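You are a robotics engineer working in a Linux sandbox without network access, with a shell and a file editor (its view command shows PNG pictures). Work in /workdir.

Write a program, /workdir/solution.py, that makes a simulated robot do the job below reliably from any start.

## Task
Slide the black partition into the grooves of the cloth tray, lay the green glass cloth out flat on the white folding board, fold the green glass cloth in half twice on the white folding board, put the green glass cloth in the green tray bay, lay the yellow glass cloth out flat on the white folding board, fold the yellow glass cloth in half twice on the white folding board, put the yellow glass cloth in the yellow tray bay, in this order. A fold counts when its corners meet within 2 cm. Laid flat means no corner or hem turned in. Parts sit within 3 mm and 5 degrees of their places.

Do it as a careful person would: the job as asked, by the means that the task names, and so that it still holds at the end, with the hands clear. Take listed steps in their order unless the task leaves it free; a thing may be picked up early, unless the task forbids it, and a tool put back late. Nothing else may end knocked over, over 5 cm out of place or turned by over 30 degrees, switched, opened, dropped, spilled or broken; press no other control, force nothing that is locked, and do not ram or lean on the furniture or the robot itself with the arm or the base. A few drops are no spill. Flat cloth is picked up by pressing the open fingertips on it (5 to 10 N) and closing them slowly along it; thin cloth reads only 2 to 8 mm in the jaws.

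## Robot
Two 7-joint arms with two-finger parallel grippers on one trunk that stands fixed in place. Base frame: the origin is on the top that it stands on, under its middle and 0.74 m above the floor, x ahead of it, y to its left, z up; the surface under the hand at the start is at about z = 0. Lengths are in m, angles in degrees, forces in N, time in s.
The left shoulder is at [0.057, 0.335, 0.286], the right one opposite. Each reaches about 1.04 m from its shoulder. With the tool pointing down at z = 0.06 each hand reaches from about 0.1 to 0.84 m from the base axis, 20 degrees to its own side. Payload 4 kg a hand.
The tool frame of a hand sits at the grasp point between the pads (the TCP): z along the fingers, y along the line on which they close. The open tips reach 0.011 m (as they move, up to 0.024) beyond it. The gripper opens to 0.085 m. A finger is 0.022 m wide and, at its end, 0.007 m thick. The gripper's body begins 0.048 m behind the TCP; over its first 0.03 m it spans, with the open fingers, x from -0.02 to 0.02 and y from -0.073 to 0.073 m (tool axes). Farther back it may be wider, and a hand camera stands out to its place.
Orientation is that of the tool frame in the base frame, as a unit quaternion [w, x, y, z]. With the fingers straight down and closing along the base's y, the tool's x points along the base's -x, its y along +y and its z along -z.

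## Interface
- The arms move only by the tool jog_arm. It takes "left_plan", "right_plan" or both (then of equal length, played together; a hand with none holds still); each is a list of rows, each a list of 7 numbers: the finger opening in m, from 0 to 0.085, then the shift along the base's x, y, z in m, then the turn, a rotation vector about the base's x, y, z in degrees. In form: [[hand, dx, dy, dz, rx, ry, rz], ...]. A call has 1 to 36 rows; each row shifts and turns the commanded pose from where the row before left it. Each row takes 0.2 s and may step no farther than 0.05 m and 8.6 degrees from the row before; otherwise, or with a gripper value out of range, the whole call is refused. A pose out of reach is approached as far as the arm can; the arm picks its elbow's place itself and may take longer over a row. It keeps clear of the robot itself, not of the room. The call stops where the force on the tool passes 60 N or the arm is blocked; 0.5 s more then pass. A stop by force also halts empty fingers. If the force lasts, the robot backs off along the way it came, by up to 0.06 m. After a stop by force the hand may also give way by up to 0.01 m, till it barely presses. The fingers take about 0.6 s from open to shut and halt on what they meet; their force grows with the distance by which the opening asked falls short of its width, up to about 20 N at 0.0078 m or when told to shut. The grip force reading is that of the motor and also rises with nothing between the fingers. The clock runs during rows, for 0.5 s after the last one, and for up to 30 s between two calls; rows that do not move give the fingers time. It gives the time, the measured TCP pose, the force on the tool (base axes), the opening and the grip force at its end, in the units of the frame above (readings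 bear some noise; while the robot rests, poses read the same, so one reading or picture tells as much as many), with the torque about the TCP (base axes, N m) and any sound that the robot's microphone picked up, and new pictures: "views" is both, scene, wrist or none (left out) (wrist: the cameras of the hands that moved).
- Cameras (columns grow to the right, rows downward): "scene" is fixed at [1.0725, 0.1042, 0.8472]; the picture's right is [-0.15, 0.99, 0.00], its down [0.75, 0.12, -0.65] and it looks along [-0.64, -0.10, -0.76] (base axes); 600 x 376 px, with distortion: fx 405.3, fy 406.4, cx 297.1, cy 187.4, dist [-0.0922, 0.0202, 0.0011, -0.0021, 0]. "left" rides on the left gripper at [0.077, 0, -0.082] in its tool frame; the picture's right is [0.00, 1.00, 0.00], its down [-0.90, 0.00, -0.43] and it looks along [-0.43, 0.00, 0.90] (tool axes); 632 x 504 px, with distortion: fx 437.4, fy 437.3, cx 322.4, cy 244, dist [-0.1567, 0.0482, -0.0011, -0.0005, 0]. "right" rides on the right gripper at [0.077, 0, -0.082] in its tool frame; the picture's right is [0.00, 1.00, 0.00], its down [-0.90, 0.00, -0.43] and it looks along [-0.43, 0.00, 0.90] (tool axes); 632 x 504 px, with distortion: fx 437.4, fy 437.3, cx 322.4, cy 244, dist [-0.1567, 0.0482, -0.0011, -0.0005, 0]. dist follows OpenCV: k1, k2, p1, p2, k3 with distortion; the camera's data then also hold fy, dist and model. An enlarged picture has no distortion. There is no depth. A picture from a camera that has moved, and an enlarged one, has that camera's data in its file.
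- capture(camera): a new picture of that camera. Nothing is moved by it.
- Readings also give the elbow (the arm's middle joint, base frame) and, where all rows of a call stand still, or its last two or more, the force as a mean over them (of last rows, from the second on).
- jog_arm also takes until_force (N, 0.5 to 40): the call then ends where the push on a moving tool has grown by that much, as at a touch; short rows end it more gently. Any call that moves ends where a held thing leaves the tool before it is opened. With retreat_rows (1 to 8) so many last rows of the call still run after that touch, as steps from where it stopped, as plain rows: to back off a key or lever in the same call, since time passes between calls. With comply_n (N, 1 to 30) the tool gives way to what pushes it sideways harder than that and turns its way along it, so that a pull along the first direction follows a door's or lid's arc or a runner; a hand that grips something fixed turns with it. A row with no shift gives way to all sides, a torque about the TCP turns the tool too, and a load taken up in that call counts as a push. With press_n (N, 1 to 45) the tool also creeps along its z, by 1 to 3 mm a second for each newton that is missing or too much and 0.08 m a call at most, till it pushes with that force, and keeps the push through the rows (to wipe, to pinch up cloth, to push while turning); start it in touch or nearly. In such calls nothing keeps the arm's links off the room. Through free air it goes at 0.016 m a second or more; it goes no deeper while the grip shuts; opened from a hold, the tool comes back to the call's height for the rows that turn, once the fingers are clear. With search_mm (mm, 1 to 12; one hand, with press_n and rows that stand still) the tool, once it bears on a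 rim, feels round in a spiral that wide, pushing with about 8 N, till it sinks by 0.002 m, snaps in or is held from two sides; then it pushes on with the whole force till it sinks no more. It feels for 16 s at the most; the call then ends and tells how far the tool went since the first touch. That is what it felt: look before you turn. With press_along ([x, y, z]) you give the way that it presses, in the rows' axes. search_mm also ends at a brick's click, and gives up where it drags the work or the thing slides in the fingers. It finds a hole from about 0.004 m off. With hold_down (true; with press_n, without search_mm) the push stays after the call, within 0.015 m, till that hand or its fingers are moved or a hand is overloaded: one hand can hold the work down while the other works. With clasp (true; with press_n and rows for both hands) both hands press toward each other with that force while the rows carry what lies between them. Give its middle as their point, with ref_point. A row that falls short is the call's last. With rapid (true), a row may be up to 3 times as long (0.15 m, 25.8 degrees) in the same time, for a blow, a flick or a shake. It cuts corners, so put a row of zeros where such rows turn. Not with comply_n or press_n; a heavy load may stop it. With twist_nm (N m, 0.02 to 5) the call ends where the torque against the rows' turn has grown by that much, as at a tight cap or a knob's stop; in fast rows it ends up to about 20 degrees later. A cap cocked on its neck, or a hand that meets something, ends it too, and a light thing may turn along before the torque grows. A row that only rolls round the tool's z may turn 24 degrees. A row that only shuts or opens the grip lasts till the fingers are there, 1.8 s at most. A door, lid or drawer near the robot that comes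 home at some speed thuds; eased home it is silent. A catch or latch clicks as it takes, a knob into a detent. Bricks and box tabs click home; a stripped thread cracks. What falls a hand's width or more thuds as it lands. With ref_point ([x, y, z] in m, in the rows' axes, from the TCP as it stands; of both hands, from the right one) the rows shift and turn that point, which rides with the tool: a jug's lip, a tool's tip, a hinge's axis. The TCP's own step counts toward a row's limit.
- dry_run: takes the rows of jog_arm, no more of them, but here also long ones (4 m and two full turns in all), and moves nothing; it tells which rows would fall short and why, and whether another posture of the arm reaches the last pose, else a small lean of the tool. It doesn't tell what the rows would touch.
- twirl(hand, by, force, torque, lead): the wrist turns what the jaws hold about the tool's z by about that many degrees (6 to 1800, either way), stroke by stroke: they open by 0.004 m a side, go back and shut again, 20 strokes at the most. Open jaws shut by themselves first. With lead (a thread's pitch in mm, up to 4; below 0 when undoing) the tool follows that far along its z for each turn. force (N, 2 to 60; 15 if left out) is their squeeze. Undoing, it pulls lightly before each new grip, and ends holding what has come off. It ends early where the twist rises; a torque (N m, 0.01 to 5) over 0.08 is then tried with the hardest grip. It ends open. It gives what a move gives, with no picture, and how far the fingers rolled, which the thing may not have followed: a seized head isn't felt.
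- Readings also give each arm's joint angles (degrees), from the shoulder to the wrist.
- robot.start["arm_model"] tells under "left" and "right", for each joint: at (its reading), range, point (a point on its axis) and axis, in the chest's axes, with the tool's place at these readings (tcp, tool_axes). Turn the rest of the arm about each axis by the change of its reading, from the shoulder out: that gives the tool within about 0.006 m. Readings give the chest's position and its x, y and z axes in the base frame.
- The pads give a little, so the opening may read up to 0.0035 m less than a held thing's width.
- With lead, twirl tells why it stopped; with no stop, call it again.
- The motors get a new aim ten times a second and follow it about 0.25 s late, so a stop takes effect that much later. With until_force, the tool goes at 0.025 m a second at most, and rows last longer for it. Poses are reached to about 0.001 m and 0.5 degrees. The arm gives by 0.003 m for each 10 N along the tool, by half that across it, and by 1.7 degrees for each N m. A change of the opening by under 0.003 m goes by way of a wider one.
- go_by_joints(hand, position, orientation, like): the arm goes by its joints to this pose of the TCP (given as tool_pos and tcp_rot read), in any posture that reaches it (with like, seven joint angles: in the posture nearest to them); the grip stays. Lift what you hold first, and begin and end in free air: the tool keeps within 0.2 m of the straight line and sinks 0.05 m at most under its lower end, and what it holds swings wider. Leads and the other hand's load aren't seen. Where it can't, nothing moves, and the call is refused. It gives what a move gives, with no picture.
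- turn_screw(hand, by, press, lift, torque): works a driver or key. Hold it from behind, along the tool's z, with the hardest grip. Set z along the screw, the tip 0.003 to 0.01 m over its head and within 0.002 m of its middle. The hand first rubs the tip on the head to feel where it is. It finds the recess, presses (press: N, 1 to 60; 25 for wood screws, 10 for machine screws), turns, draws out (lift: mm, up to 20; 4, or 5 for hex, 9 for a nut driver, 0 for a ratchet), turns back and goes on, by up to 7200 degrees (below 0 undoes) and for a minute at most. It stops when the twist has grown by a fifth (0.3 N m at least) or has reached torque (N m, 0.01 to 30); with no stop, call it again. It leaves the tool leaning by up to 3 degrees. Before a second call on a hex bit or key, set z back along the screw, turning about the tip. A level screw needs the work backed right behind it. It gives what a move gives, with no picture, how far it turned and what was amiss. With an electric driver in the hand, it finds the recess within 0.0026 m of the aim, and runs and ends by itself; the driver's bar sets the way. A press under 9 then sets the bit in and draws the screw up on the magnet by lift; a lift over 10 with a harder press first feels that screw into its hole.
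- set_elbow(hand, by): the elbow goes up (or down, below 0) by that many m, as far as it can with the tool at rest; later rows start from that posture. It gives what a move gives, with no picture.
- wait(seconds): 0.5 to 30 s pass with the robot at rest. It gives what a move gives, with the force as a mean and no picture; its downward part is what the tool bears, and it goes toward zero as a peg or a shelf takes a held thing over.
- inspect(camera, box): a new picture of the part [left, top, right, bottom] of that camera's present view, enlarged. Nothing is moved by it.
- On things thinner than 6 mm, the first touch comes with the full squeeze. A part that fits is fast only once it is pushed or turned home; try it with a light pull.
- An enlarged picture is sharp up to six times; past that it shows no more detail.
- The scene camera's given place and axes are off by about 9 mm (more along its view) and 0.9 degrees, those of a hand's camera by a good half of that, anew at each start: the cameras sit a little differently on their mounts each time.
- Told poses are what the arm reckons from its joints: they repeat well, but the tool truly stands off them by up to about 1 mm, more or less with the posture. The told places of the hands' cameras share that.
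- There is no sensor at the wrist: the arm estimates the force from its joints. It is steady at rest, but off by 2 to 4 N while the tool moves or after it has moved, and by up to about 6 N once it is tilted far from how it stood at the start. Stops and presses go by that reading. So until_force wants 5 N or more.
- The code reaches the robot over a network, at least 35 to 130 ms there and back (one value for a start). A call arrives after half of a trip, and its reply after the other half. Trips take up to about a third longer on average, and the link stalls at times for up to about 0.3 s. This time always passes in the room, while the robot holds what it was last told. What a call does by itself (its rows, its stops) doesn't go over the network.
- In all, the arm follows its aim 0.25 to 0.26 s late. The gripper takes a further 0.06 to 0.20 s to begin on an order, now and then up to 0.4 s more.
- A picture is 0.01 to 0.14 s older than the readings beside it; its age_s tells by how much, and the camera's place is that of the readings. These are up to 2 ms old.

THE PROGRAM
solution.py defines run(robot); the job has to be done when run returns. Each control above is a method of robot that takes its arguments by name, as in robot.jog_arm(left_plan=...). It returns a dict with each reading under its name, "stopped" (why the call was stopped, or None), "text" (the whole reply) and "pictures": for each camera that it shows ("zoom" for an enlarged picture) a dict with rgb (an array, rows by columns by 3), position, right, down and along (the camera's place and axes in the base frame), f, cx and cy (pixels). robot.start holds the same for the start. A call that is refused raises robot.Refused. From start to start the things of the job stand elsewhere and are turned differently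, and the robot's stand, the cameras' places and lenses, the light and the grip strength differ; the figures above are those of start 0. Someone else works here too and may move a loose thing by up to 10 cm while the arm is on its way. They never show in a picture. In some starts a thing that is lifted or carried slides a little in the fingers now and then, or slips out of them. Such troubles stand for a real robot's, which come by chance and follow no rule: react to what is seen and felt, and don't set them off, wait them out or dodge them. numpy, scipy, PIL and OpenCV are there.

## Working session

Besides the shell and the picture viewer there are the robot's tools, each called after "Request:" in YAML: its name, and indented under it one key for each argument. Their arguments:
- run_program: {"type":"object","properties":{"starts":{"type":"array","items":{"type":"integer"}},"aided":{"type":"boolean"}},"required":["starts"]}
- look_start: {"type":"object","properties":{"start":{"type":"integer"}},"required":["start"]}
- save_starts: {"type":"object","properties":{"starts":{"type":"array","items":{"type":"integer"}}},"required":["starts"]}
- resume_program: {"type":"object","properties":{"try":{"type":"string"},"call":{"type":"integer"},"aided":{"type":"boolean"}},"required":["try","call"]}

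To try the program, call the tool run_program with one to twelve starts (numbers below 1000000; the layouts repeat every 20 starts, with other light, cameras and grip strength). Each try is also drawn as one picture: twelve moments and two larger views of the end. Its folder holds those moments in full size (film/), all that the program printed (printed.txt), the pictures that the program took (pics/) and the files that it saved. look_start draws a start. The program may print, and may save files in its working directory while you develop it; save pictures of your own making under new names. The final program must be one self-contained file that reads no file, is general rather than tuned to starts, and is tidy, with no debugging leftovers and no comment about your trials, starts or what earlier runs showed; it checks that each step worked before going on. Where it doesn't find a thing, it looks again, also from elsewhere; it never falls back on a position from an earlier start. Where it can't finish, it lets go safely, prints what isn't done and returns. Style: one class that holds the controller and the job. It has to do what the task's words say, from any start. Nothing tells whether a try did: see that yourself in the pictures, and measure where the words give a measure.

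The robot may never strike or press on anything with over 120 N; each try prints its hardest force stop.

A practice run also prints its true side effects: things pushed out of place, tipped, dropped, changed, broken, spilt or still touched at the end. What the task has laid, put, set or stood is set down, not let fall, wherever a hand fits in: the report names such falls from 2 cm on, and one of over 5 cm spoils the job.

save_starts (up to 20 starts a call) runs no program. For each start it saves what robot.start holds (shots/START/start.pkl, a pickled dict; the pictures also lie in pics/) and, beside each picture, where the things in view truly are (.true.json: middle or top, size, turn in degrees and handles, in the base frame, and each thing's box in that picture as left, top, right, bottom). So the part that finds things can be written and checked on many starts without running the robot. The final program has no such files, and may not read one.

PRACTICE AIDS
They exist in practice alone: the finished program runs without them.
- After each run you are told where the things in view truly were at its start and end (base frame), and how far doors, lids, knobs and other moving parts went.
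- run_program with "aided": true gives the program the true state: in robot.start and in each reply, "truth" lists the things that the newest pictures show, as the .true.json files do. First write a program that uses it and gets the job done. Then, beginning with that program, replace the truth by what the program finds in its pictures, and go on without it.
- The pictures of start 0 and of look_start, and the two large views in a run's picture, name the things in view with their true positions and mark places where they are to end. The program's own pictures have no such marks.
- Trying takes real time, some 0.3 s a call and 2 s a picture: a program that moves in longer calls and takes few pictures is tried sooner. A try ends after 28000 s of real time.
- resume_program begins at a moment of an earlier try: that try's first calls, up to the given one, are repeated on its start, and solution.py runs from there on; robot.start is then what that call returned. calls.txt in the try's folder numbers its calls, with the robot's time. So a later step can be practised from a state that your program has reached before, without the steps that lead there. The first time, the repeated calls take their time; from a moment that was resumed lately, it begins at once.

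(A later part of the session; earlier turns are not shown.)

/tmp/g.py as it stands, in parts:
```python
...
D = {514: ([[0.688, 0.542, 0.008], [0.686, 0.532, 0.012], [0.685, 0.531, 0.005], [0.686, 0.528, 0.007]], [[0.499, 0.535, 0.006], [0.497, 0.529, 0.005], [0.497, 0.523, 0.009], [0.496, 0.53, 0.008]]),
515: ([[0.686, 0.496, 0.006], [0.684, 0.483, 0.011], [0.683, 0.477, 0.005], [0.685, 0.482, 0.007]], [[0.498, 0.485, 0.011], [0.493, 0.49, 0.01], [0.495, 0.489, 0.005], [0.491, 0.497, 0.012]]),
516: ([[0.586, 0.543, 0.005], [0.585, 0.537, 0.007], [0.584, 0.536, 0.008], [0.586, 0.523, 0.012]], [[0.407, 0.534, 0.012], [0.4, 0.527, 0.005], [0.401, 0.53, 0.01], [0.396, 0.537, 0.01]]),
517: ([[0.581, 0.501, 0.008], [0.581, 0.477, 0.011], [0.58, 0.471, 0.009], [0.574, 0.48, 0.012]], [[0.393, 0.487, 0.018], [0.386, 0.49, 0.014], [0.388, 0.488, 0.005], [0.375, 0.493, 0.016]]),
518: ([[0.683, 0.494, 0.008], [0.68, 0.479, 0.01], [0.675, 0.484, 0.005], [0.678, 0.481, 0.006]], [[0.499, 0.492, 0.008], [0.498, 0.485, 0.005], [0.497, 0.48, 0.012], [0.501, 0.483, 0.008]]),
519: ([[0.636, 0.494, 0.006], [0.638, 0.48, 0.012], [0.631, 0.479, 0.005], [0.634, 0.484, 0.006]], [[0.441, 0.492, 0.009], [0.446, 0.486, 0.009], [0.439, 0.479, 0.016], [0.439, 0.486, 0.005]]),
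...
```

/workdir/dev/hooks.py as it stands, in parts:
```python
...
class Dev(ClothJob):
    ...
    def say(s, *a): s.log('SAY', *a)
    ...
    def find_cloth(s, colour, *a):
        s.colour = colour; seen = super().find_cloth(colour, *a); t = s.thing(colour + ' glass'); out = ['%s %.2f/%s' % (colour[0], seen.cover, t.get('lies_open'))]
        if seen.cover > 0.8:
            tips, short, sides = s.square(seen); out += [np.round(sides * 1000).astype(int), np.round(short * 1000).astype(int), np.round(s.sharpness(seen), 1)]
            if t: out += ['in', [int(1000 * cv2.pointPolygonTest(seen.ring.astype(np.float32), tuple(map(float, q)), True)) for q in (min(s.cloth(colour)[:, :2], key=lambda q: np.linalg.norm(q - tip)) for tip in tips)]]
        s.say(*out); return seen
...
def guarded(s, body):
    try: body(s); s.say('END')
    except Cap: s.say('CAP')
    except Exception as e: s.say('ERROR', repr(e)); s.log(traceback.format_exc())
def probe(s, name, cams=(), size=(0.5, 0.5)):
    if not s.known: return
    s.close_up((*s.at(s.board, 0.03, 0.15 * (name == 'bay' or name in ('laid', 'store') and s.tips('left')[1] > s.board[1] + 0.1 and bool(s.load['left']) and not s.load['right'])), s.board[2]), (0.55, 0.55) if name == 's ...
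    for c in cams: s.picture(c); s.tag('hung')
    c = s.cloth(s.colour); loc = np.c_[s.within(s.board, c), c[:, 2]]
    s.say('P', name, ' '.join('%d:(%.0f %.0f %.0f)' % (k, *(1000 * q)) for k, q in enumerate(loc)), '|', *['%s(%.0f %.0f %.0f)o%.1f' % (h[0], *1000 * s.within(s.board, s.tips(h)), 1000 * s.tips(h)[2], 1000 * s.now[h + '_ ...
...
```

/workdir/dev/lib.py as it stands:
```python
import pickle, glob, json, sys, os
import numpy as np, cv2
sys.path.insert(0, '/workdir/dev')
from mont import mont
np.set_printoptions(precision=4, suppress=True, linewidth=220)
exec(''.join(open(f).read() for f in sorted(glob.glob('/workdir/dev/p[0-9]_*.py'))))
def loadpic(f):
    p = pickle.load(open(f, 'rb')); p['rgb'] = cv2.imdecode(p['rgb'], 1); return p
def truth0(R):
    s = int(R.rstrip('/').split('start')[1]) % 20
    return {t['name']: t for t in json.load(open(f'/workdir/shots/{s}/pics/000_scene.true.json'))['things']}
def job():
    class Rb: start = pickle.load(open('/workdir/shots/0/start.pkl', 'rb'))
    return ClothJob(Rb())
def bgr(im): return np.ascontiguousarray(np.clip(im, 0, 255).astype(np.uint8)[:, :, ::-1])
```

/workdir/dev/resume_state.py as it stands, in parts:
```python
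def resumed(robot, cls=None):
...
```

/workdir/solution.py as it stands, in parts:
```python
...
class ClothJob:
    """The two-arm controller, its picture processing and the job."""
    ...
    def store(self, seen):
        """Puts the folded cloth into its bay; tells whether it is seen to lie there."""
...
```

```bash
cd /workdir; cat dev/hooks.py; ls -t dev/r[0-9]*.py | head -2; cat $(ls -t dev/r[0-9]*.py | head -1); sed -n 150,200p runs/065_start521/calls.txt | cut -c1-150; sed -n 965,1003p solution.py; sed -n 1503,1553p solution.py
```

```text
import time, pickle, traceback
np.set_printoptions(precision=4, suppress=True, linewidth=220)
class Cap(BaseException): pass
class Dev(ClothJob):
    cap = 400; colour = 'green'
    def __init__(s, robot):
        outer = s
        class R:
            def __getattr__(_, n):
                v = getattr(robot, n)
                if not callable(v) or n == 'Refused': return v
                def call(**kw):
                    r = v(**kw)
                    if r.get('truth'): outer.truth = r['truth']; outer.known.update({t['name']: t for t in r['truth']})
                    if n in ('go_by_joints', 'set_elbow'): outer.log('STRAIGHTEN', n[:3], kw['hand'][0]); outer.log('joints', np.int32(outer.now[kw['hand'] + '_joint angles']), '->', np.int32(r[kw['hand'] + '_joint angles']), r['clock'])
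                    return r
                return call
        s.known = {t['name']: t for t in robot.start.get('truth') or []}
        super().__init__(R()); s.t0 = time.time(); s.f = open('log.txt', 'w'); s.npic = 0; s.truth = robot.start.get('truth')
    def log(s, *a): print('[%.0f t=%.1f]' % (time.time() - s.t0, s.now['clock']), *a, file=s.f, flush=True)
    def say(s, *a): s.log('SAY', *a)
    def jog(s, plans, **kw):
        if s.now['clock'] > s.cap and not any(s.load.values()): raise Cap()
        ok = super().jog(plans, **kw)
        extra = [l for l in s.now['text'].split('\n') if not l.startswith(('left_', 'right_', 'clock', 'chest', 'left joints', 'right joints', 'stops so far'))]
        if extra: s.log('NOTE', extra)
        s.log('  jog', len(next(iter(plans.values()))), {k: v for k, v in kw.items()}, *[(h[0], np.round(s.where(h), 3).tolist(), 'F', s.now[h + '_ft_force'], 'o', s.now[h + '_opening'], 'T', s.now[h + '_torque'], 'j', np.int32(s.now[h + '_joint angles']).tolist(), 'el', np.round(s.now[h + '_elbow'], 2).tolist()) for h in plans])
        return ok
    def keep(s, pic):
        s.npic += 1; s.log('  pic', s.npic, pic['camera'])
        pickle.dump(dict(pic, rgb=cv2.imencode('.png', pic['rgb'])[1], truth=s.truth, poses={h: s.where(h) for h in HANDS}, grip=dict(s.grip), clock=s.now['clock'], board=s.board, tray=s.tray, stand=s.stand), open('p%03d.pkl' % s.npic, 'wb'))
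        return pic
    def picture(s, camera): return s.keep(super().picture(camera))
    def close_up(s, *a): return s.keep(super().close_up(*a))
    def thing(s, name): return next((x for n, x in s.known.items() if n.startswith(name)), {})
    def cloth(s, colour): return np.array(s.thing(colour + ' glass').get('own_corners', np.zeros((4, 3))))
    def index(s):
        G = np.array([[0.607, -0.248, 0.311], [0.609, -0.178, 0.338], [0.601, -0.212, 0.342], [0.593, -0.241, 0.347], [0.584, -0.223, 0.319], [0.482, -0.175, 0.215], [0.576, -0.194, 0.321], [0.607, -0.227, 0.359], [0.581, -0.248, 0.372], [0.536, -0.244, 0.285], [0.563, -0.243, 0.297], [0.604, -0.205, 0.33], [0.614, -0.227, 0.35], [0.617, -0.251, 0.359], [0.588, -0.19, 0.328], [0.563, -0.236, 0.372], [0.497, -0.204, 0.239], [0.48, -0.259, 0.272], [0.604, -0.222, 0.323], [0.546, -0.236, 0.279]])
        return int(np.argmin(np.linalg.norm(G[:, :2] - s.thing('green glass')['centre'][:2], axis=1)))
    def tag(s, name): s.log('TAG', name, s.npic)
    def note(s, name): s.close_up(s.board, (0.6, 0.7)); s.tag(name)
    def fit(s, model, guess, spread, spans):
        x, share = ClothJob.fit(model, guess, spread, spans); s.log('fit', x, round(share, 2)); return x, share
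    def calibrate(s):
        ok = super().calibrate()
        if s.known and s.board is not None: s.say('calib', ok, 'board', np.round((s.board[:2] - s.thing('white')['top'][:2]) * 1000, 1), 'tray', np.round((s.tray[:2] - s.thing('cloth tray')['centre'][:2]) * 1000, 1), 'edge', s.edge and round(s.edge, 3), 'overseen', s.overseen)
        return ok
    def find_partition(s):
        p = super().find_partition(); s.say('plate', p.frame, 'standing' if p.standing else 'tilt %.0f' % p.tilt, round(p.share, 2), s.thing('partition').get('centre')); return p
    def fit_partition(s):
        ok = super().fit_partition(); s.say('partition', ok, s.thing('partition').get('centre')); return ok
    def slide_in(s, shift):
        ok = super().slide_in(shift); s.say('slid', ok, s.now['left_opening']); return ok
    def sight(s, pic, colour, centre):
        s.tag('look'); s.last_seen = seen = super().sight(pic, colour, centre); return seen
    def agreement(s, hand, place, seen):
        a = super().agreement(hand, place, seen); s.log('agreement', hand, round(a, 2)); s.tag('hover')
        if a < 0.6: s.say('low agreement', round(a, 2))
        return a
    def pinch(s, spots, seen, **a):
        m = s.misses
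        s.pinching = len(spots) == 2; ok = super().pinch(spots, seen, **a); s.pinching = False; s.say(('pinch' if ok else 'MISS') + ('*' if a.get('firm') else '') + '+' * m, *['%s%.1f' % (h[0], 1000 * s.now[h + '_opening']) for h in spots]); return ok
    trace = always_firm = pinching = False
    def press(s, drifts, *a, **k):
        super().press(drifts, *a, **k)
        if s.trace: s.probe('pressed', ['left'])
        if s.pinching and s.known:
            for h in drifts: s.picture(h); s.tag('gathered')
    def slip_off(s, hands): s.probe('laid', hands if s.stepwise else []); return super().slip_off(hands)
    def carry(s, stations, **k):
        if not s.storing: return super().carry(stations, **k)
        ok = True
        for n, st in enumerate(stations): ok = super().carry([st], **k); s.probe('store', list(st) if len(st) == 2 and n > 2 else [])
        return ok
    storing = False; stepwise = False
    def lay_in_bay(s, colour):
        s.say('clamped %.1f' % (1000 * s.now['left_opening'])); s.probe('store', ['left']); s.gaps('clamp'); s.storing = s.stepwise; ok = super().lay_in_bay(colour); s.storing = False; s.say('lay_in_bay', ok); return ok
    def off_walls(s, colour):
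        r = super().off_walls(colour); s.tag('hung'); s.probe('bay'); s.gaps('bay'); s.say('walls', r); return r
    def closely(s, place, name):
        try:
            pic = s.view('left', place - 0.02 * s.way(s.board[2]), 0.22, 180, 10); s.tag('whole' + name)
            s.close_up((*place, s.board[2]), (0.11, 0.11), pic); s.tag('zoom' + name)
        except Exception as e: s.say('HOOK', repr(e))
    def open_out(s, holder, seen, tail, least):
        s.say('tail d%.0f m%.2f a%.0f' % (1000 * np.linalg.norm(tail.tip - s.tips(holder)[:2]), tail.merit, tail.angle), (tail.lengths * 1000).astype(int)); return super().open_out(holder, seen, tail, least)
    def can_join(s, holder, spot):
        r = super().can_join(holder, spot); s.say('join' if r else 'NOJOIN', np.int32(1000 * s.within(s.board, spot.place))); return r
    def lay_with_neighbour(s, holder, seen, single):
        if single: s.say('apex?', [(int(1000 * np.linalg.norm(c.tip - s.tips(holder)[:2])), round(c.merit, 1)) for c in seen.corners if c.merit > 0.1])
        return super().lay_with_neighbour(holder, seen, single)
    def hem_odds(s, seen, a, b):
        r = super().hem_odds(seen, a, b)
        if r > 0.02: s.log('odds', np.int32(1000 * s.within(s.board, a.tip)), np.int32(1000 * s.within(s.board, b.tip)), round(r, 2))
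        return r
    def lay_by_corners(s, sense): s.say('lay', sense); return super().lay_by_corners(sense)
    def drag(s, seen, sense): s.say('drag', sense); return super().drag(seen, sense)
    def find_cloth(s, colour, *a):
        s.colour = colour; seen = super().find_cloth(colour, *a); t = s.thing(colour + ' glass'); out = ['%s %.2f/%s' % (colour[0], seen.cover, t.get('lies_open'))]
        if seen.cover > 0.8:
            tips, short, sides = s.square(seen); out += [np.round(sides * 1000).astype(int), np.round(short * 1000).astype(int), np.round(s.sharpness(seen), 1)]
            if t: out += ['in', [int(1000 * cv2.pointPolygonTest(seen.ring.astype(np.float32), tuple(map(float, q)), True)) for q in (min(s.cloth(colour)[:, :2], key=lambda q: np.linalg.norm(q - tip)) for tip in tips)]]
        s.say(*out); return seen
    def gaps(s, name, seen=None):
        c = s.cloth(s.colour); d = np.linalg.norm(c[:, None] - c[None], axis=2); ext = np.round(np.sort(cv2.minAreaRect(seen.ring.astype(np.float32))[1]) * 1000).astype(int) if seen else ''
        if name == 'fold1':
            k = 1 + int(np.argmin(d[0, 1:])); r = [i for i in range(1, 4) if i != k]
            pairs = [sorted(p, key=lambda i: c[i, 2]) for p in ((0, k), r)]
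            s.say(name, ext, [np.round((c[b] - c[a]) * 1000).astype(int).tolist() for a, b in pairs])
        else:
            c = c[np.argsort(c[:, 2])]; s.say(name, ext, 'max %.0f' % (d.max() * 1000), np.round((c - c.mean(0)) * 1000).astype(int).tolist())
    def is_stacked(s, seen):
        r = super().is_stacked(seen); s.tag('wholefold2'); s.say('stacked', r); return r
    clamping = False
    def move(s, routes, **k):
        ok = super().move(routes, **k)
        if s.clamping and k.get('step') in (0.008,): s.probe('store', list(routes))
        return ok
    def move_upper_finger(s, places, *a):
        if s.laying: s.say('F', [np.round(s.force(h)).astype(int).tolist() for h in places]); s.probe('laid', list(places) if s.stepwise else [])
        super().move_upper_finger(places, *a)
        if s.stepwise: s.probe('store', list(places))
    def clamp(s, hands, seen, layers):
        s.probe('store'); t = s.within(s.board, s.points(seen)); s.say('tips', np.round(1000 * t).astype(int).tolist())
        s.clamping = s.stepwise; ok = super().clamp(hands, seen, layers); s.clamping = False
        s.say('clamp%d' % layers if ok else 'NOCLAMP%d' % layers, *['%s%.1f F%s x%.0f' % (h[0], 1000 * s.now[h + '_opening'], np.round(s.force(h)).astype(int).tolist(), s.where(h)[4]) for h in hands]); s.probe('store'); return ok
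    def lay_over(s, seen, lengths):
        s.say('lengths', np.round(1000 * lengths)); s.laying = True; ok = super().lay_over(seen, lengths); s.laying = False; s.probe('released'); return ok
    laying = False
    def hang_out(s, *a):
        r = super().hang_out(*a)
        if r is None: s.say('NOHANG')
        return r
    def ridge_corners(s, hand, *a):
        r = super().ridge_corners(hand, *a); s.tag('ridge'); s.say('mis', hand[0], np.round((r[0] - r[1]) * 1000, 1), 'span %.0f' % (1000 * r[:, 0].sum())); return r
    def square_up(s, seen):
        s.colour = seen.colour; s.probe('flat'); t = s.points(seen); s.say('diag %.1f' % (1000 * (np.linalg.norm(t[1] - t[3]) - np.linalg.norm(t[0] - t[2])))); return super().square_up(seen)
    def fold_once(s, seen):
        r = super().fold_once(seen); s.say('FOLD1', r is not None)
        if r is not None: s.gaps('fold1', r)
        return r
    def fold_twice(s, seen):
        r = super().fold_twice(seen); s.gaps('fold2', s.last_seen); s.say('FOLD2', r is not None); return r
def guarded(s, body):
    try: body(s); s.say('END')
    except Cap: s.say('CAP')
    except Exception as e: s.say('ERROR', repr(e)); s.log(traceback.format_exc())
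def probe(s, name, cams=(), size=(0.5, 0.5)):
    if not s.known: return
    s.close_up((*s.at(s.board, 0.03, 0.15 * (name == 'bay' or name in ('laid', 'store') and s.tips('left')[1] > s.board[1] + 0.1 and bool(s.load['left']) and not s.load['right'])), s.board[2]), (0.55, 0.55) if name == 'store' else size); s.tag('hung')
    for c in cams: s.picture(c); s.tag('hung')
    c = s.cloth(s.colour); loc = np.c_[s.within(s.board, c), c[:, 2]]
    s.say('P', name, ' '.join('%d:(%.0f %.0f %.0f)' % (k, *(1000 * q)) for k, q in enumerate(loc)), '|', *['%s(%.0f %.0f %.0f)o%.1f' % (h[0], *1000 * s.within(s.board, s.tips(h)), 1000 * s.tips(h)[2], 1000 * s.now[h + '_opening']) for h in HANDS if s.tips(h)[2] < 0.225])
Dev.probe = probe
dev/r14.py
dev/r13.py
class V(Dev):
    colour = 'green'; stepwise = False
def body(s):
    seen = s.find_cloth('green')
    doubled = s.fold_once(s.square_up(seen))
    folded = doubled and s.fold_twice(doubled)
    if folded: s.say('store', s.store(folded))
def run(robot):
    s = resumed(robot, V); s.cap = 420; guarded(s, body)
150 262.2 s jog_arm
151 265.4 s jog_arm
152 265.5 s capture
153 269.4 s jog_arm
154 269.5 s capture
155 272.5 s jog_arm
156 272.6 s capture
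157 277.2 s jog_arm
158 277.3 s capture
159 278.5 s jog_arm
160 282.5 s jog_arm
161 283.6 s jog_arm
162 287.8 s jog_arm
163 287.9 s capture
164 292.3 s jog_arm
165 294.5 s jog_arm
166 296.4 s jog_arm
167 299.2 s jog_arm
168 302.3 s jog_arm
169 302.4 s inspect
170 303.0 s capture
171 310.0 s jog_arm
172 311.2 s jog_arm
173 312.4 s jog_arm
174 314.4 s jog_arm
175 314.5 s capture
176 314.6 s capture
177 317.3 s jog_arm
178 317.4 s capture
179 320.4 s jog_arm
180 320.4 s capture
181 321.6 s jog_arm
182 324.0 s jog_arm
183 324.8 s jog_arm
184 326.0 s jog_arm
185 326.9 s jog_arm
186 331.8 s jog_arm
187 338.2 s jog_arm
188 338.2 s inspect
189 339.6 s jog_arm
190 341.8 s jog_arm
191 343.0 s jog_arm
192 346.1 s jog_arm
193 347.8 s set_elbow
194 352.5 s go_by_joints
195 352.6 s capture
196 353.7 s jog_arm
197 356.7 s jog_arm
198 358.0 s jog_arm
199 363.6 s jog_arm
200 365.3 s jog_arm
    def land(self, spots, opening, seen):
        """Brings the fingertips down to their spots, unless the cloth turns out not to lie as it was seen."""
        self.grip.update({h: opening for h in spots})
        down = self.touching(spots)
        return (self.travel({h: pose + [0, 0, 0.055, 0, 0, 0] for h, pose in down.items()}, height=0.1, rest=2)
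                and all(self.agreement(h, spot.place, seen) > 0.5 for h, spot in spots.items())
                and (self.move({h: [pose] for h, pose in down.items()}, step=0.025) or not self.now["stopped"]))

    def press(self, drifts, rows, force=6.0, opening=None, turn=0.0):
        """Presses the fingertips down; then, over so many rows, each hand drifts and turns so far and the jaws go to this opening.

        Closing jaws start slowly, which gives flat cloth the time to buckle."""
        plans = {}
        for h, drift in drifts.items():
            change = 0.0 if opening is None else opening - self.grip[h]
            gone = np.linspace(0, 1, rows + 1) ** (1.35 if change < 0 else 1)
            plans[h] = [[self.grip[h]] + [0] * 6] * 4 + [[self.grip[h] + change * share, *np.multiply(drift, step), 0, 0, 0, turn * step]
                                                         for share, step in zip(gone[1:], np.diff(gone))]
            self.grip[h], self.pressed[h] = max(self.grip[h] + change, 0.0), force
        self.jog(plans, press_n=force)

    def pinch(self, spots, seen):
        """Pinches cloth up: gathers it to a ridge while pressing, eases off, and shuts on the ridge.

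        After two misses in a row it takes a wider bite."""
        extra = 0.014 * (self.misses % 3 == 2)
        opening, gathered = BITE + extra, 0.006
        spots = {h: SimpleNamespace(place=spot.place + extra / 2 * spot.stay, yaw=spot.yaw, stay=spot.stay) for h, spot in spots.items()}
        if not (all(self.has_room(h, spot) for h, spot in spots.items()) and self.land(spots, opening, seen)):
            return False
        self.press({h: spot.stay * (opening - gathered) / 2 for h, spot in spots.items()}, 5, 9, gathered)
        self.lift(spots, 0.0016)
        self.set_grip(spots, 0.0, 1)
        for h, spot in spots.items():
            self.load[h] = SimpleNamespace(cloth=True, opening=opening, stay=spot.stay @ self.way(spot.yaw + 90))
        self.lift(spots, 0.02, step=0.01)
        caught = all(self.now[h + "_opening"] > 0.00155 for h in spots)
        self.misses = 0 if caught else self.misses + 1
        return caught
            self.draw_in(colour, way)
        return False

    # ---------------------------------------------------------------- the job

    def free_hands(self):
        """Sets down whatever the hands hold."""
        for h in HANDS:
            if self.load[h] and not self.load[h].cloth:
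                self.set_plate_down(h)
        self.put_down()

    def persist(self, step, tries, failure):
        """Repeats a step until it tells that it worked; a refused call or an outline that makes no sense is a failed go."""
        for _ in range(tries):
            worked = False
            with contextlib.suppress(self.robot.Refused, ValueError, IndexError):
                worked = step()
            self.free_hands()
            if worked:
                return
        raise RuntimeError(failure)

    def do_cloth(self, colour):
        def attempt():
            doubled = self.fold_once(self.square_up(self.lay_flat(colour)))
            folded = doubled and self.fold_twice(doubled)
            return folded and self.store(folded)

        self.persist(attempt, 10, "the %s cloth could not be folded and stored" % colour)

    def work(self):
        """Does the job; where it can't, it lets go and says what is left."""
        left = ["fitting the partition", "the green cloth", "the yellow cloth"]
        try:
            self.persist(self.calibrate, 3, "the board, the tray and the table's edge could not be measured")
            self.persist(self.fit_partition, 6, "the partition did not go into the grooves")
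            for colour in ("green", "yellow"):
                del left[0]
                self.do_cloth(colour)
            left.clear()
        except RuntimeError as trouble:
            print("Stopped: %s." % trouble)
        finally:
            self.free_hands()
            self.park()
            print("Not done: %s." % ", ".join(left) if left else "The partition is fitted and both cloths lie folded in their bays.")


def run(robot):
    ClothJob(robot).work()
```

```bash
cd /workdir; sed -n 105,176p runs/065_start521/calls.txt | awk '{printf "%s:%s:%s  ", $1,$2,$4}'; echo; ls runs/065_start521/pics | grep png | sed -n 25,75p | tr '\n' ' '; grep -n "def resumed" -A22 dev/*.py | head -40; sed -n 44,56p solution.py; sed -n 466,486p solution.py
```

```text
105:171.3:capture  106:175.8:jog_arm  107:175.8:capture  108:179.1:jog_arm  109:179.1:capture  110:179.2:capture  111:180.4:jog_arm  112:183.4:jog_arm  113:184.4:jog_arm  114:184.5:capture  115:187.6:jog_arm  116:187.7:capture  117:190.9:jog_arm  118:190.9:capture  119:191.0:capture  120:192.2:jog_arm  121:196.1:jog_arm  122:196.9:jog_arm  123:198.3:jog_arm  124:199.5:jog_arm  125:200.6:jog_arm  126:200.7:capture  127:200.9:capture  128:203.4:jog_arm  129:208.5:jog_arm  130:210.1:jog_arm  131:211.5:jog_arm  132:216.0:jog_arm  133:216.1:capture  134:220.1:jog_arm  135:220.1:capture  136:221.3:jog_arm  137:225.5:jog_arm  138:226.7:jog_arm  139:232.3:jog_arm  140:232.4:capture  141:237.6:jog_arm  142:240.5:jog_arm  143:242.5:jog_arm  144:245.4:jog_arm  145:247.6:jog_arm  146:249.7:jog_arm  147:252.5:jog_arm  148:258.5:jog_arm  149:260.2:jog_arm  150:262.2:jog_arm  151:265.4:jog_arm  152:265.5:capture  153:269.4:jog_arm  154:269.5:capture  155:272.5:jog_arm  156:272.6:capture  157:277.2:jog_arm  158:277.3:capture  159:278.5:jog_arm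  160:282.5:jog_arm  161:283.6:jog_arm  162:287.8:jog_arm  163:287.9:capture  164:292.3:jog_arm  165:294.5:jog_arm  166:296.4:jog_arm  167:299.2:jog_arm  168:302.3:jog_arm  169:302.4:inspect  170:303.0:capture  171:310.0:jog_arm  172:311.2:jog_arm  173:312.4:jog_arm  174:314.4:jog_arm  175:314.5:capture  176:314.6:capture  
051_left.png 053_left.png 063_right.png 065_zoom.png 068_left.png 075_left.png 078_left.png 079_scene.png 081_right.png 084_right.png 095_zoom.png 097_left.png 113_zoom.png 116_left.png 129_scene.png 131_left.png 133_left.png 134_right.png 139_scene.png 141_left.png 143_left.png 144_right.png 152_left.png 153_right.png 160_left.png 163_left.png 169_left.png 183_left.png 185_left.png 188_left.png 190_left.png 196_left.png 202_zoom.png 203_scene.png 208_left.png 209_scene.png 211_right.png 213_right.png 222_zoom.png 230_left.png 239_zoom.png 246_right.png 255_zoom.png 259_scene.png 262_left.png 264_left.png 266_right.png 275_zoom.png 280_left.png 289_zoom.png 296_right.png dev/resume_state.py:1:def resumed(robot, cls=None):
dev/resume_state.py-2-    robot.start.setdefault('arm_model', {'left': {'point': [[0.06, 0.33, -0.1283], [0.0574, 0.3347, 0.0], [0.1523, 0.3936, 0.1784], [0.2476, 0.4419, 0.3598], [0.401, 0.316, 0.2959], [0.4802, 0.2543, 0.2619], [0.4801, 0.2544, 0.0945]]}, 'right': {'point': [[0.06, -0.33, -0.1283], [0.0596, -0.3354, 0.0], [0.1301, -0.3476, 0.198], [0.1976, -0.3484, 0.3973], [0.3523, -0.2191, 0.3441], [0.4326, -0.1558, 0.3163], [0.4327, -0.1557, 0.1488]]}})
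dev/resume_state.py-3-    robot.start['pictures'] = robot.capture(camera='scene')['pictures']
dev/resume_state.py-4-    s = (cls or Dev)(robot); s.mount = {h: np.array(v) for h, v in {'left': [0.001726841664814724, 0.000273536904402863, -0.0019285018730308499, -0.006689477950121706, 0.005121935977501363, 0.004813871416886187], 'scene': [-0.0007722540046314431, -0.015724917453931953, -0.015388571245792414, -0.027696668769388887, -0.0008994063084128851, 0.001967828100700336], 'right': [-0.000983665431592022, -0.002720309509451503, 0.003049866513296846, -0.009786562357155183, -0.001479277955562757, -0.004165147682611893]}.items()}; s.board = np.array([0.5347915878678778, 0.15512286135732006, -0.024005228516357145]); s.tray = np.array([0.5197377657160158, 0.4650625550213072, -0.005581335679377331])
dev/resume_state.py-5-    s.stand = np.array([0.31967577951644455, 0.1801401089199647, 0.002836832649982165]); s.edge = 0.213; s.overseen = True; s.cap = 1e9; s.log('edge', s.edge)
dev/resume_state.py-6-    for h in HANDS:
dev/resume_state.py-7-        if s.grip[h] < 0.012: s.grip[h] = 0.0
dev/resume_state.py-8-    return s
--
dev/state.py:15:open('/workdir/dev/resume_state.py', 'w').write(f'''def resumed(robot, cls=None):
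dev/state.py-16-    robot.start.setdefault('arm_model', {am})
dev/state.py-17-    robot.start['pictures'] = robot.capture(camera='scene')['pictures']
dev/state.py-18-    s = (cls or Dev)(robot); s.mount = {{h: np.array(v) for h, v in {mount}.items()}}; s.board = np.array({first['board'].tolist()}); s.tray = np.array({first['tray'].tolist()})
dev/state.py-19-    s.stand = np.array({first['stand'].tolist()}); s.edge = {edge}; s.cap = 1e9; s.log('edge', s.edge)
dev/state.py-20-    for h in HANDS:
dev/state.py-21-        if s.grip[h] < 0.012: s.grip[h] = 0.0
dev/state.py-22-    return s
dev/state.py-23-''')
    def __init__(self, robot):
        self.robot = robot
        self.now = robot.start
        self.grip = {h: float(np.clip(self.now[h + "_opening"], 0, OPEN)) for h in HANDS}
        self.pressed = {h: 0.0 for h in HANDS}
        self.load = {h: None for h in HANDS}
        self.mount = {camera: np.zeros(6) for camera in (*HANDS, "scene")}
        self.shoulder = {h: np.add(self.now["chest position"], robot.start["arm_model"][h]["point"][1]) for h in HANDS}
        self.board = self.tray = self.stand = self.edge = None
        self.overseen, self.misses = False, 0

    # ---------------------------------------------------------------- geometry

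    def tray_moved(self, frame, shift, turn):
        """Whether this frame, if there is one, differs from the tray's known one by more than so much."""
        return frame is not None and (np.linalg.norm(frame[:2] - self.tray[:2]) > shift or abs(self.wrap(frame[2] - self.tray[2])) > turn)

    def follow_tray(self):
        """Checks that the tray is where it was measured, and finds it anew if it is not; a busy left hand leaves that to the scene camera."""
        def measure(near):
            return self.fit_tray(self.close_up(near, (0.5, 0.3)) if self.load["left"] else self.view("left", near, 0.4, 90, 13), near)

        if self.load["left"] and not self.overseen:
            return
        frame = measure(self.tray)
        if frame is None:
            pictures = [self.picture("scene")] if self.load["left"] else self.survey()
            guess = next((found for found in map(self.spot_tray, pictures) if found is not None), None)
            if self.tray_moved(guess, 0.025, 6):
                frame = measure(guess)
                frame = guess if frame is None else frame
        if self.tray_moved(frame, 0.008 if self.load["left"] else 0.004, 1.5):
            self.tray = frame
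```

```bash
cd /workdir/dev; python3 - <<'E'
t=open('resume_state.py').read().split('\n')
t[3]="    s = (cls or Dev)(robot); s.mount = {h: np.array(v) for h, v in {'left':[0.004044,0.006362,0.0041,0.012037,-0.006261,0.000745],'right':[0.002977,-0.002825,0.008058,0.002007,-0.003771,0.002342],'scene':[-0.016904,-0.006953,-0.009496,0.001997,0.009667,-0.011608]}.items()}; s.board = np.array([0.53613,0.10514,0.05147]); s.tray = np.array([0.5203,0.41533,-0.04174])"
t[4]="    s.stand = np.array([0.32,0.13,0.0]); s.edge = 0.214; s.overseen = True; s.cap = 1e9"
open('rs521.py','w').write('\n'.join(t))
E
cat > r20.py <<'E'
class V(Dev):
    colour = 'green'; stepwise = True
    def press(s, drifts, *a, **k):
        s.probe('before press'); ClothJob.press(s, drifts, *a, **k); s.say('press', drifts, a, k); s.probe('pressed', ['left'])
def body(s):
    seen = s.find_cloth('green', (0.04, -0.075)); s.probe('start')
    s.say('store', s.store(seen))
def run(robot):
    s = resumed(robot, V); s.cap = 420; guarded(s, body)
E
cd ..; cat dev/p[0-9]_*.py dev/hooks.py dev/rs521.py dev/r20.py > solution.py; python3 -c "import solution"
```

```text
(no output)
```

Request:
resume_program:
  try: "065_start521"
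  call: 154
  aided: true

```text
start 521: the program ran to its end; ended at 325 s after 55 calls; force stops 0; side effects: none; picture: runs/066_start521/film.png
truly, at the start (base frame, m): partition middle [0.32, 0.13, 0.03], turned 90.0 degrees; green glass cloth middle [0.609, -0.178, 0.016], its own corners [[0.603, -0.2, 0.001], [0.715, -0.158, 0.001], [0.601, -0.176, 0.003], [0.593, -0.166, 0.003]], 36% lying open; white folding board top [0.535, 0.105, 0.005], turned 90.0 degrees; green tray bay top [0.614, 0.415, 0.004], turned 90.0 degrees; yellow glass cloth middle [0.338, -0.277, 0.014], its own corners [[0.258, -0.239, 0.003], [0.375, -0.214, 0.001], [0.255, -0.307, 0.001], [0.252, -0.222, 0.001]], 30% lying open; yellow tray bay top [0.426, 0.415, 0.004], turned 90.0 degrees; cloth tray middle [0.52, 0.415, 0.018], turned 90.0 degrees
truly, at the end (base frame, m): partition middle [0.521, 0.416, 0.034], turned 90.0 degrees; green glass cloth middle [0.614, 0.426, 0.008], its own corners [[0.688, 0.497, 0.007], [0.684, 0.48, 0.012], [0.681, 0.481, 0.005], [0.685, 0.482, 0.007]], 28% lying open; white folding board top [0.535, 0.105, 0.005], turned 90.0 degrees; green tray bay top [0.614, 0.415, 0.004], turned 90.0 degrees; yellow glass cloth middle [0.338, -0.277, 0.014], its own corners [[0.258, -0.239, 0.003], [0.375, -0.214, 0.001], [0.255, -0.307, 0.001], [0.252, -0.222, 0.001]], 30% lying open; yellow tray bay top [0.426, 0.415, 0.004], turned 90.0 degrees; cloth tray middle [0.52, 0.415, 0.018], turned 90.0 degrees
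```

```bash
cd /workdir; grep SAY runs/066_start521/log.txt | cut -c1-220; ls runs/066_start521 | tr '\n' ' '
```

```text
[7 t=273.3] SAY g 0.26/0.27
[8 t=273.3] SAY P start 0:(-35 -2 6) 1:(-35 -13 20) 2:(-27 -4 6) 3:(-26 -3 7) |
[26 t=282.0] SAY P before press 0:(-41 -3 6) 1:(-35 -11 19) 2:(-27 -5 6) 3:(-26 -4 7) | l(34 -94 10)o80.4
[50 t=286.2] SAY press {'left': array([0.1229, 0.0189])} (13, 5) {'turn': np.float64(-87.8299317209303)}
[54 t=286.2] SAY P pressed 0:(239 7 -13) 1:(238 -4 -5) 2:(233 -9 -18) 3:(235 -10 -17) | l(156 -76 10)o81.1
[66 t=291.7] SAY g 0.24/0.27
[67 t=291.7] SAY P store 0:(238 7 -14) 1:(238 -4 -7) 2:(232 -8 -18) 3:(234 -9 -18) |
[67 t=291.7] SAY tips [[256, -139], [232, 3], [107, -3], [114, -144]]
[89 t=300.8] SAY P store 0:(244 -0 30) 1:(242 -12 28) 2:(240 -15 19) 3:(243 -16 21) | l(237 -56 38)o85.1
[107 t=303.7] SAY P store 0:(246 -0 27) 1:(245 -10 21) 2:(242 -16 13) 3:(244 -14 15) | l(238 -32 4)o4.0
[107 t=303.7] SAY clamp4 l4.0 F[3, 1, -1] x0
[108 t=303.7] SAY P store 0:(246 -0 27) 1:(245 -10 21) 2:(242 -16 13) 3:(244 -14 15) | l(238 -32 4)o4.0
[108 t=303.7] SAY clamped 4.0
[112 t=303.7] SAY P store 0:(246 -0 27) 1:(245 -10 21) 2:(243 -16 13) 3:(244 -14 16) | l(238 -32 4)o4.0
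[112 t=303.7] SAY clamp  max 21 [[-2, -6, -6], [-1, -4, -3], [0, 0, 2], [1, 10, 8]]
[121 t=305.3] SAY P store 0:(235 -11 76) 1:(234 -21 69) 2:(232 -27 61) 3:(234 -25 64) | l(227 -42 51)o4.0
[136 t=307.0] SAY P store 0:(197 -56 173) 1:(195 -65 165) 2:(194 -70 156) 3:(195 -68 159) | l(189 -81 143)o4.0
[148 t=308.5] SAY P store 0:(165 -91 257) 1:(163 -99 247) 2:(163 -102 238) 3:(164 -101 241) | l(158 -111 223)o4.0
[189 t=313.0] SAY P store 0:(-21 205 269) 1:(-23 198 259) 2:(-23 195 250) 3:(-22 196 253) |
[206 t=314.9] SAY P store 0:(39 266 197) 1:(37 259 187) 2:(37 256 178) 3:(38 257 181) | l(33 247 163)o4.0
[219 t=316.6] SAY P store 0:(85 310 128) 1:(83 303 118) 2:(83 300 108) 3:(84 301 112) | l(78 292 93)o4.0
[229 t=317.8] SAY P store 0:(111 337 81) 1:(109 330 71) 2:(109 327 62) 3:(110 328 65) | l(104 317 47)o4.0
[238 t=318.9] SAY P store 0:(126 353 60) 1:(124 345 51) 2:(122 343 41) 3:(124 344 45) | l(117 332 27)o4.0
[246 t=319.8] SAY P store 0:(141 366 56) 1:(139 358 47) 2:(138 356 37) 3:(139 357 41) | l(132 345 23)o4.0
[250 t=319.8] SAY P laid 0:(141 366 57) 1:(139 359 47) 2:(138 356 38) 3:(139 357 41) | l(132 345 23)o4.0
[262 t=322.4] SAY lay_in_bay True
[266 t=324.5] SAY P bay 0:(152 392 7) 1:(148 375 12) 2:(145 376 5) 3:(149 377 7) |
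[266 t=324.5] SAY bay  max 18 [[-4, -4, -3], [3, 12, -1], [0, -3, -1], [-1, -5, 4]]
[266 t=324.5] SAY walls [0. 0.]
[266 t=324.5] SAY store True
[266 t=324.5] SAY END
calls.txt film film.png log.txt p001.pkl p002.pkl p003.pkl p004.pkl p005.pkl p006.pkl p007.pkl p008.pkl p009.pkl p010.pkl p011.pkl p012.pkl p013.pkl p014.pkl p015.pkl p016.pkl p017.pkl p018.pkl p019.pkl p020.pkl p021.pkl p022.pkl p023.pkl p024.pkl p025.pkl p026.pkl p027.pkl p028.pkl p029.pkl p030.pkl p031.pkl pics printed.txt solution.py 
```

```bash
cd /workdir; cp dev/final_a.txt solution.py; ls -t /tmp/*.py /tmp/*.txt dev/*.py dev/*.txt 2>/dev/null | head -14; grep -l "514" /tmp/*.py /tmp/*.txt dev/*.py dev/*.txt 2>/dev/null | head; ls runs/065_start521
```

```text
dev/r20.py
dev/rs521.py
/tmp/s2.py
/tmp/s.py
/tmp/g.py
dev/final_a.txt
dev/p0_head.py
/tmp/c8.py
dev/p8_job.py
dev/p7_fold.py
/tmp/x.py
/tmp/t.py
dev/e30.py
dev/p6_flat.py
/tmp/g.py
/tmp/s.py
/tmp/s2.py
dev/resume_state.py
dev/rs521.py
calls.txt
film
film.png
pics
printed.txt
solution.py
```

View /workdir/runs/066_start521/film.png

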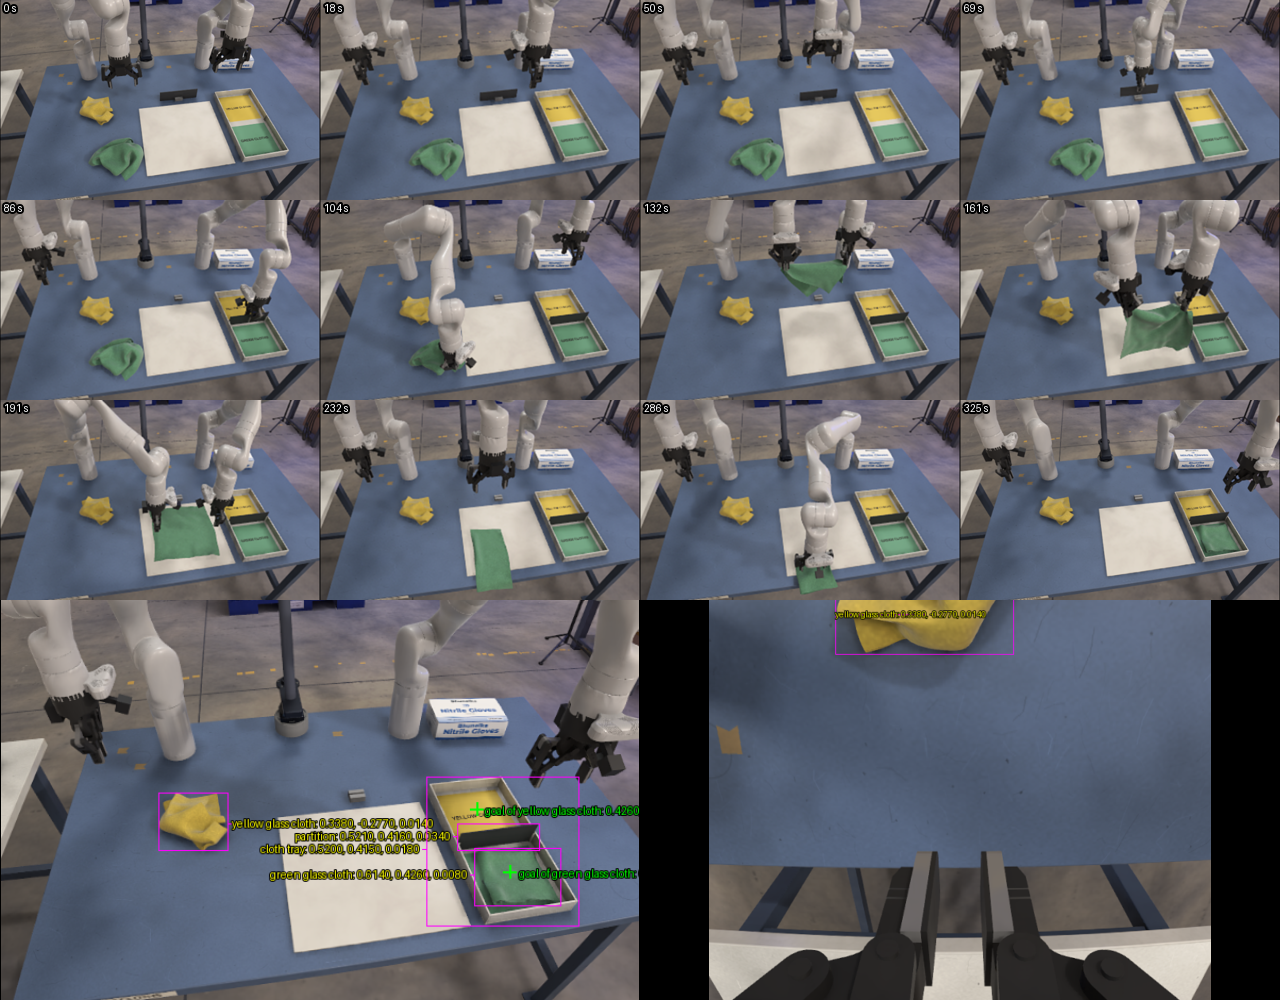

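```bash
cd /workdir; cut -c1-260 /tmp/g.py | head -30; echo; cut -c1-220 /tmp/s2.py | tail -15
```

```text
import numpy as np
D = {514: ([[0.688, 0.542, 0.008], [0.686, 0.532, 0.012], [0.685, 0.531, 0.005], [0.686, 0.528, 0.007]], [[0.499, 0.535, 0.006], [0.497, 0.529, 0.005], [0.497, 0.523, 0.009], [0.496, 0.53, 0.008]]),
515: ([[0.686, 0.496, 0.006], [0.684, 0.483, 0.011], [0.683, 0.477, 0.005], [0.685, 0.482, 0.007]], [[0.498, 0.485, 0.011], [0.493, 0.49, 0.01], [0.495, 0.489, 0.005], [0.491, 0.497, 0.012]]),
516: ([[0.586, 0.543, 0.005], [0.585, 0.537, 0.007], [0.584, 0.536, 0.008], [0.586, 0.523, 0.012]], [[0.407, 0.534, 0.012], [0.4, 0.527, 0.005], [0.401, 0.53, 0.01], [0.396, 0.537, 0.01]]),
517: ([[0.581, 0.501, 0.008], [0.581, 0.477, 0.011], [0.58, 0.471, 0.009], [0.574, 0.48, 0.012]], [[0.393, 0.487, 0.018], [0.386, 0.49, 0.014], [0.388, 0.488, 0.005], [0.375, 0.493, 0.016]]),
518: ([[0.683, 0.494, 0.008], [0.68, 0.479, 0.01], [0.675, 0.484, 0.005], [0.678, 0.481, 0.006]], [[0.499, 0.492, 0.008], [0.498, 0.485, 0.005], [0.497, 0.48, 0.012], [0.501, 0.483, 0.008]]),
519: ([[0.636, 0.494, 0.006], [0.638, 0.48, 0.012], [0.631, 0.479, 0.005], [0.634, 0.484, 0.006]], [[0.441, 0.492, 0.009], [0.446, 0.486, 0.009], [0.439, 0.479, 0.016], [0.439, 0.486, 0.005]]),
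520: ([[0.693, 0.476, 0.009], [0.668, 0.461, 0.005], [0.686, 0.47, 0.006], [0.683, 0.478, 0.007]], [[0.498, 0.485, 0.006], [0.5, 0.483, 0.007], [0.499, 0.475, 0.017], [0.495, 0.478, 0.005]]),
521: ([[0.687, 0.498, 0.006], [0.683, 0.483, 0.012], [0.679, 0.481, 0.005], [0.683, 0.483, 0.007]], [[0.499, 0.487, 0.008], [0.497, 0.485, 0.005], [0.497, 0.473, 0.015], [0.497, 0.481, 0.016]]),
522: ([[0.684, 0.51, 0.005], [0.681, 0.489, 0.007], [0.683, 0.489, 0.005], [0.678, 0.498, 0.014]], [[0.497, 0.493, 0.005], [0.495, 0.485, 0.005], [0.494, 0.487, 0.012], [0.504, 0.489, 0.007]]),
523: ([[0.686, 0.486, 0.008], [0.683, 0.475, 0.007], [0.68, 0.472, 0.005], [0.681, 0.477, 0.013]], [[0.502, 0.495, 0.008], [0.5, 0.48, 0.016], [0.497, 0.488, 0.005], [0.497, 0.487, 0.007]]),
524: ([[0.683, 0.496, 0.008], [0.68, 0.482, 0.011], [0.677, 0.488, 0.005], [0.681, 0.488, 0.007]], [[0.502, 0.49, 0.005], [0.502, 0.485, 0.009], [0.5, 0.475, 0.016], [0.497, 0.479, 0.005]]),
525: ([[0.587, 0.541, 0.008], [0.584, 0.523, 0.01], [0.581, 0.527, 0.005], [0.585, 0.527, 0.007]], [[0.39, 0.535, 0.018], [0.391, 0.537, 0.01], [0.392, 0.536, 0.005], [0.385, 0.537, 0.021]])}
for s, cs in D.items():
    out = []
    for c in cs:
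        c = np.array(c) * 1000; d = np.linalg.norm(c[:, None] - c[None], axis=2); m = np.median(c, 0)
        out.append('%.1f (cent %.0f) %s' % (d.max(), np.linalg.norm(c - c.mean(0), axis=1).max(), np.int32(np.round(c - m))[np.argsort(c[:, 2])].tolist()))
    print(s, ' | '.join(out))

    fs = sorted(glob.glob(R + '*_left.json'), key=lambda f: int(os.path.basename(f).split('_')[0]))
    for k, f in enumerate(fs):
        j = json.load(open(f))
        if abs(j['position'][2] - 0.38) < 0.004 and j['along'][0] < -0.3 and j['position'][1] > 0.35:
            im = cv2.resize(cv2.imread(f[:-4] + 'png')[0:240, 190:450], None, fx=1.5, fy=1.5, interpolation=cv2.INTER_CUBIC)
            cv2.putText(im, '%d #%s' % (s, os.path.basename(f).split('_')[0]), (3, 350), 0, 0.9, (0, 0, 255), 2); ims.append(im)
mont(ims, '/workdir/pics/m.png', 6, 320)
R = '/workdir/runs/065_start521/pics/'
fs = [f for f in sorted(glob.glob(R + '*.json'), key=lambda f: int(os.path.basename(f).split('_')[0])) if not os.path.basename(f).startswith('000')]
print([os.path.basename(f) for f in fs[:20]])
J = job(); it = iter(fs)
J.travel = lambda *a, **k: True
J.picture = lambda cam: J.calibrated(load(next(it)), cam)
J.close_up = lambda *a: J.calibrated(load(next(it)), 'scene')
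print(J.calibrate()); print(repr(dict(mount={k: v.round(6).tolist() for k, v in J.mount.items()}, board=J.board.round(5).tolist(), tray=J.tray.round(5).tolist(), edge=float(J.edge), overseen=bool(J.overseen))))
```

```bash
cd /workdir; cat > /tmp/b.py <<'E'
import io, contextlib
with contextlib.redirect_stdout(io.StringIO()): exec(open('/tmp/g.py').read())
P = []
for s, cs in D.items():
    for col, c in zip('gy', cs):
        c = np.array(c) * 1000
        best = None
        for b in range(4):
            for sg in (1, -1):
                o = [(b + sg * k) % 4 for k in range(4)]
                sc = c[o, 2] @ [-3, -1, 1, 3] + 0.25 * (c[o[2], 1] - c[o[0], 1])
                if best is None or sc > best[0]: best = (sc, o)
        L = c[best[1]]; P.append((s, col, L)); print(s, col, np.int32(np.round(L[1:] - L[0])).tolist())
for dl in (0, 2, 3, 4, 5, 6, 8):
    g = np.array([np.linalg.norm((M := L - np.array([[0,0,0],[0,0,0],[0,dl,0],[0,dl,0]]))[:, None] - M[None], axis=2).max() for _, _, L in P])
    print(dl, 'mean %.1f' % g.mean(), 'over20', int((g > 20).sum()), 'over18', int((g > 18).sum()), np.int32(np.round(g)).tolist())
E
python3 /tmp/b.py
```

```text
514 g [[1, -3, 2], [3, 11, 3], [1, 1, 7]]
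514 y [[2, 6, 1], [-1, 1, 3], [0, -6, 4]]
515 g [[2, 5, 2], [3, 19, 1], [1, 6, 6]]
515 y [[-2, 1, 5], [3, -4, 6], [-4, 8, 7]]
516 g [[-1, -6, 2], [-2, -7, 3], [0, -20, 7]]
516 y [[1, 3, 5], [-4, 10, 5], [7, 7, 7]]
517 g [[1, 6, 2], [1, 30, -1], [-6, 9, 3]]
517 y [[-2, 2, 9], [5, -1, 13], [-13, 5, 11]]
518 g [[3, -3, 1], [8, 10, 3], [5, -5, 5]]
518 y [[1, 7, 3], [3, -2, 3], [-1, -5, 7]]
519 g [[3, 5, 1], [5, 15, 1], [7, 1, 7]]
519 y [[2, 6, 4], [7, 0, 4], [0, -7, 11]]
520 g [[18, 9, 1], [15, 17, 2], [25, 15, 4]]
520 y [[3, 7, 1], [5, 5, 2], [4, -3, 12]]
521 g [[4, 2, 2], [8, 17, 1], [4, 2, 7]]
521 y [[2, 2, 3], [0, -4, 11], [0, -12, 10]]
522 g [[-2, 0, 2], [1, 21, 0], [-5, 9, 9]]
522 y [[2, 8, 0], [9, 4, 2], [-1, 2, 7]]
523 g [[3, 3, 2], [6, 14, 3], [1, 5, 8]]
523 y [[0, -1, 2], [5, 7, 3], [3, -8, 11]]
524 g [[4, 0, 2], [6, 8, 3], [3, -6, 6]]
524 y [[5, 11, 0], [5, 6, 4], [3, -4, 11]]
525 g [[4, 0, 2], [6, 14, 3], [3, -4, 5]]
525 y [[-1, 1, 5], [-2, -1, 13], [-7, 1, 16]]
0 mean 17.3 over20 4 over18 9 [14, 13, 19, 14, 21, 12, 30, 19, 15, 13, 16, 15, 29, 15, 19, 16, 21, 11, 16, 17, 15, 19, 18, 17]
2 mean 17.2 over20 4 over18 7 [12, 14, 17, 14, 23, 12, 28, 19, 15, 15, 15, 17, 28, 16, 17, 18, 19, 11, 14, 17, 15, 20, 18, 17]
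3 mean 17.3 over20 4 over18 8 [11, 15, 16, 14, 24, 12, 27, 19, 15, 16, 15, 18, 28, 17, 17, 18, 18, 12, 13, 17, 15, 21, 18, 18]
4 mean 17.4 over20 4 over18 8 [11, 16, 15, 14, 25, 12, 26, 19, 15, 17, 15, 18, 28, 18, 17, 19, 17, 13, 12, 17, 15, 22, 18, 18]
5 mean 17.6 over20 5 over18 9 [11, 17, 14, 14, 26, 12, 25, 19, 15, 18, 15, 19, 27, 19, 17, 20, 16, 13, 11, 17, 15, 23, 18, 18]
6 mean 17.8 over20 6 over18 13 [11, 18, 14, 14, 27, 12, 24, 19, 15, 19, 15, 20, 27, 19, 17, 21, 16, 14, 11, 18, 15, 24, 18, 18]
8 mean 18.5 over20 9 over18 13 [11, 20, 14, 14, 29, 12, 22, 19, 15, 20, 15, 22, 26, 21, 17, 23, 16, 16, 11, 20, 16, 26, 18, 19]
```

```bash
cd /workdir/dev; cat > r20.py <<'E'
BACK = 6.0
class V(Dev):
    colour = 'green'; stepwise = False
    def press(s, drifts, rows, force=6.0, opening=None, turn=0.0):
        extra = -BACK if turn < -45 else 0.0
        ClothJob.press(s, drifts, rows, force, opening, turn + extra)
        if extra: ClothJob.press(s, {'left': np.zeros(2)}, 2, force, None, -extra)
    def clamp(s, hands, seen, layers):
        s.probe('store'); return ClothJob.clamp(s, hands, seen, layers)
    def lay_in_bay(s, colour): return ClothJob.lay_in_bay(s, colour)
    def slip_off(s, hands): return ClothJob.slip_off(s, hands)
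def body(s):
    seen = s.find_cloth('green', (0.04, -0.075))
    s.say('store', s.store(seen))
def run(robot):
    s = resumed(robot, V); s.cap = 345; guarded(s, body)
E
cd ..; cat dev/p[0-9]_*.py dev/hooks.py dev/rs521.py dev/r20.py > solution.py; python3 -c "import solution"
```

```text
(no output)
```

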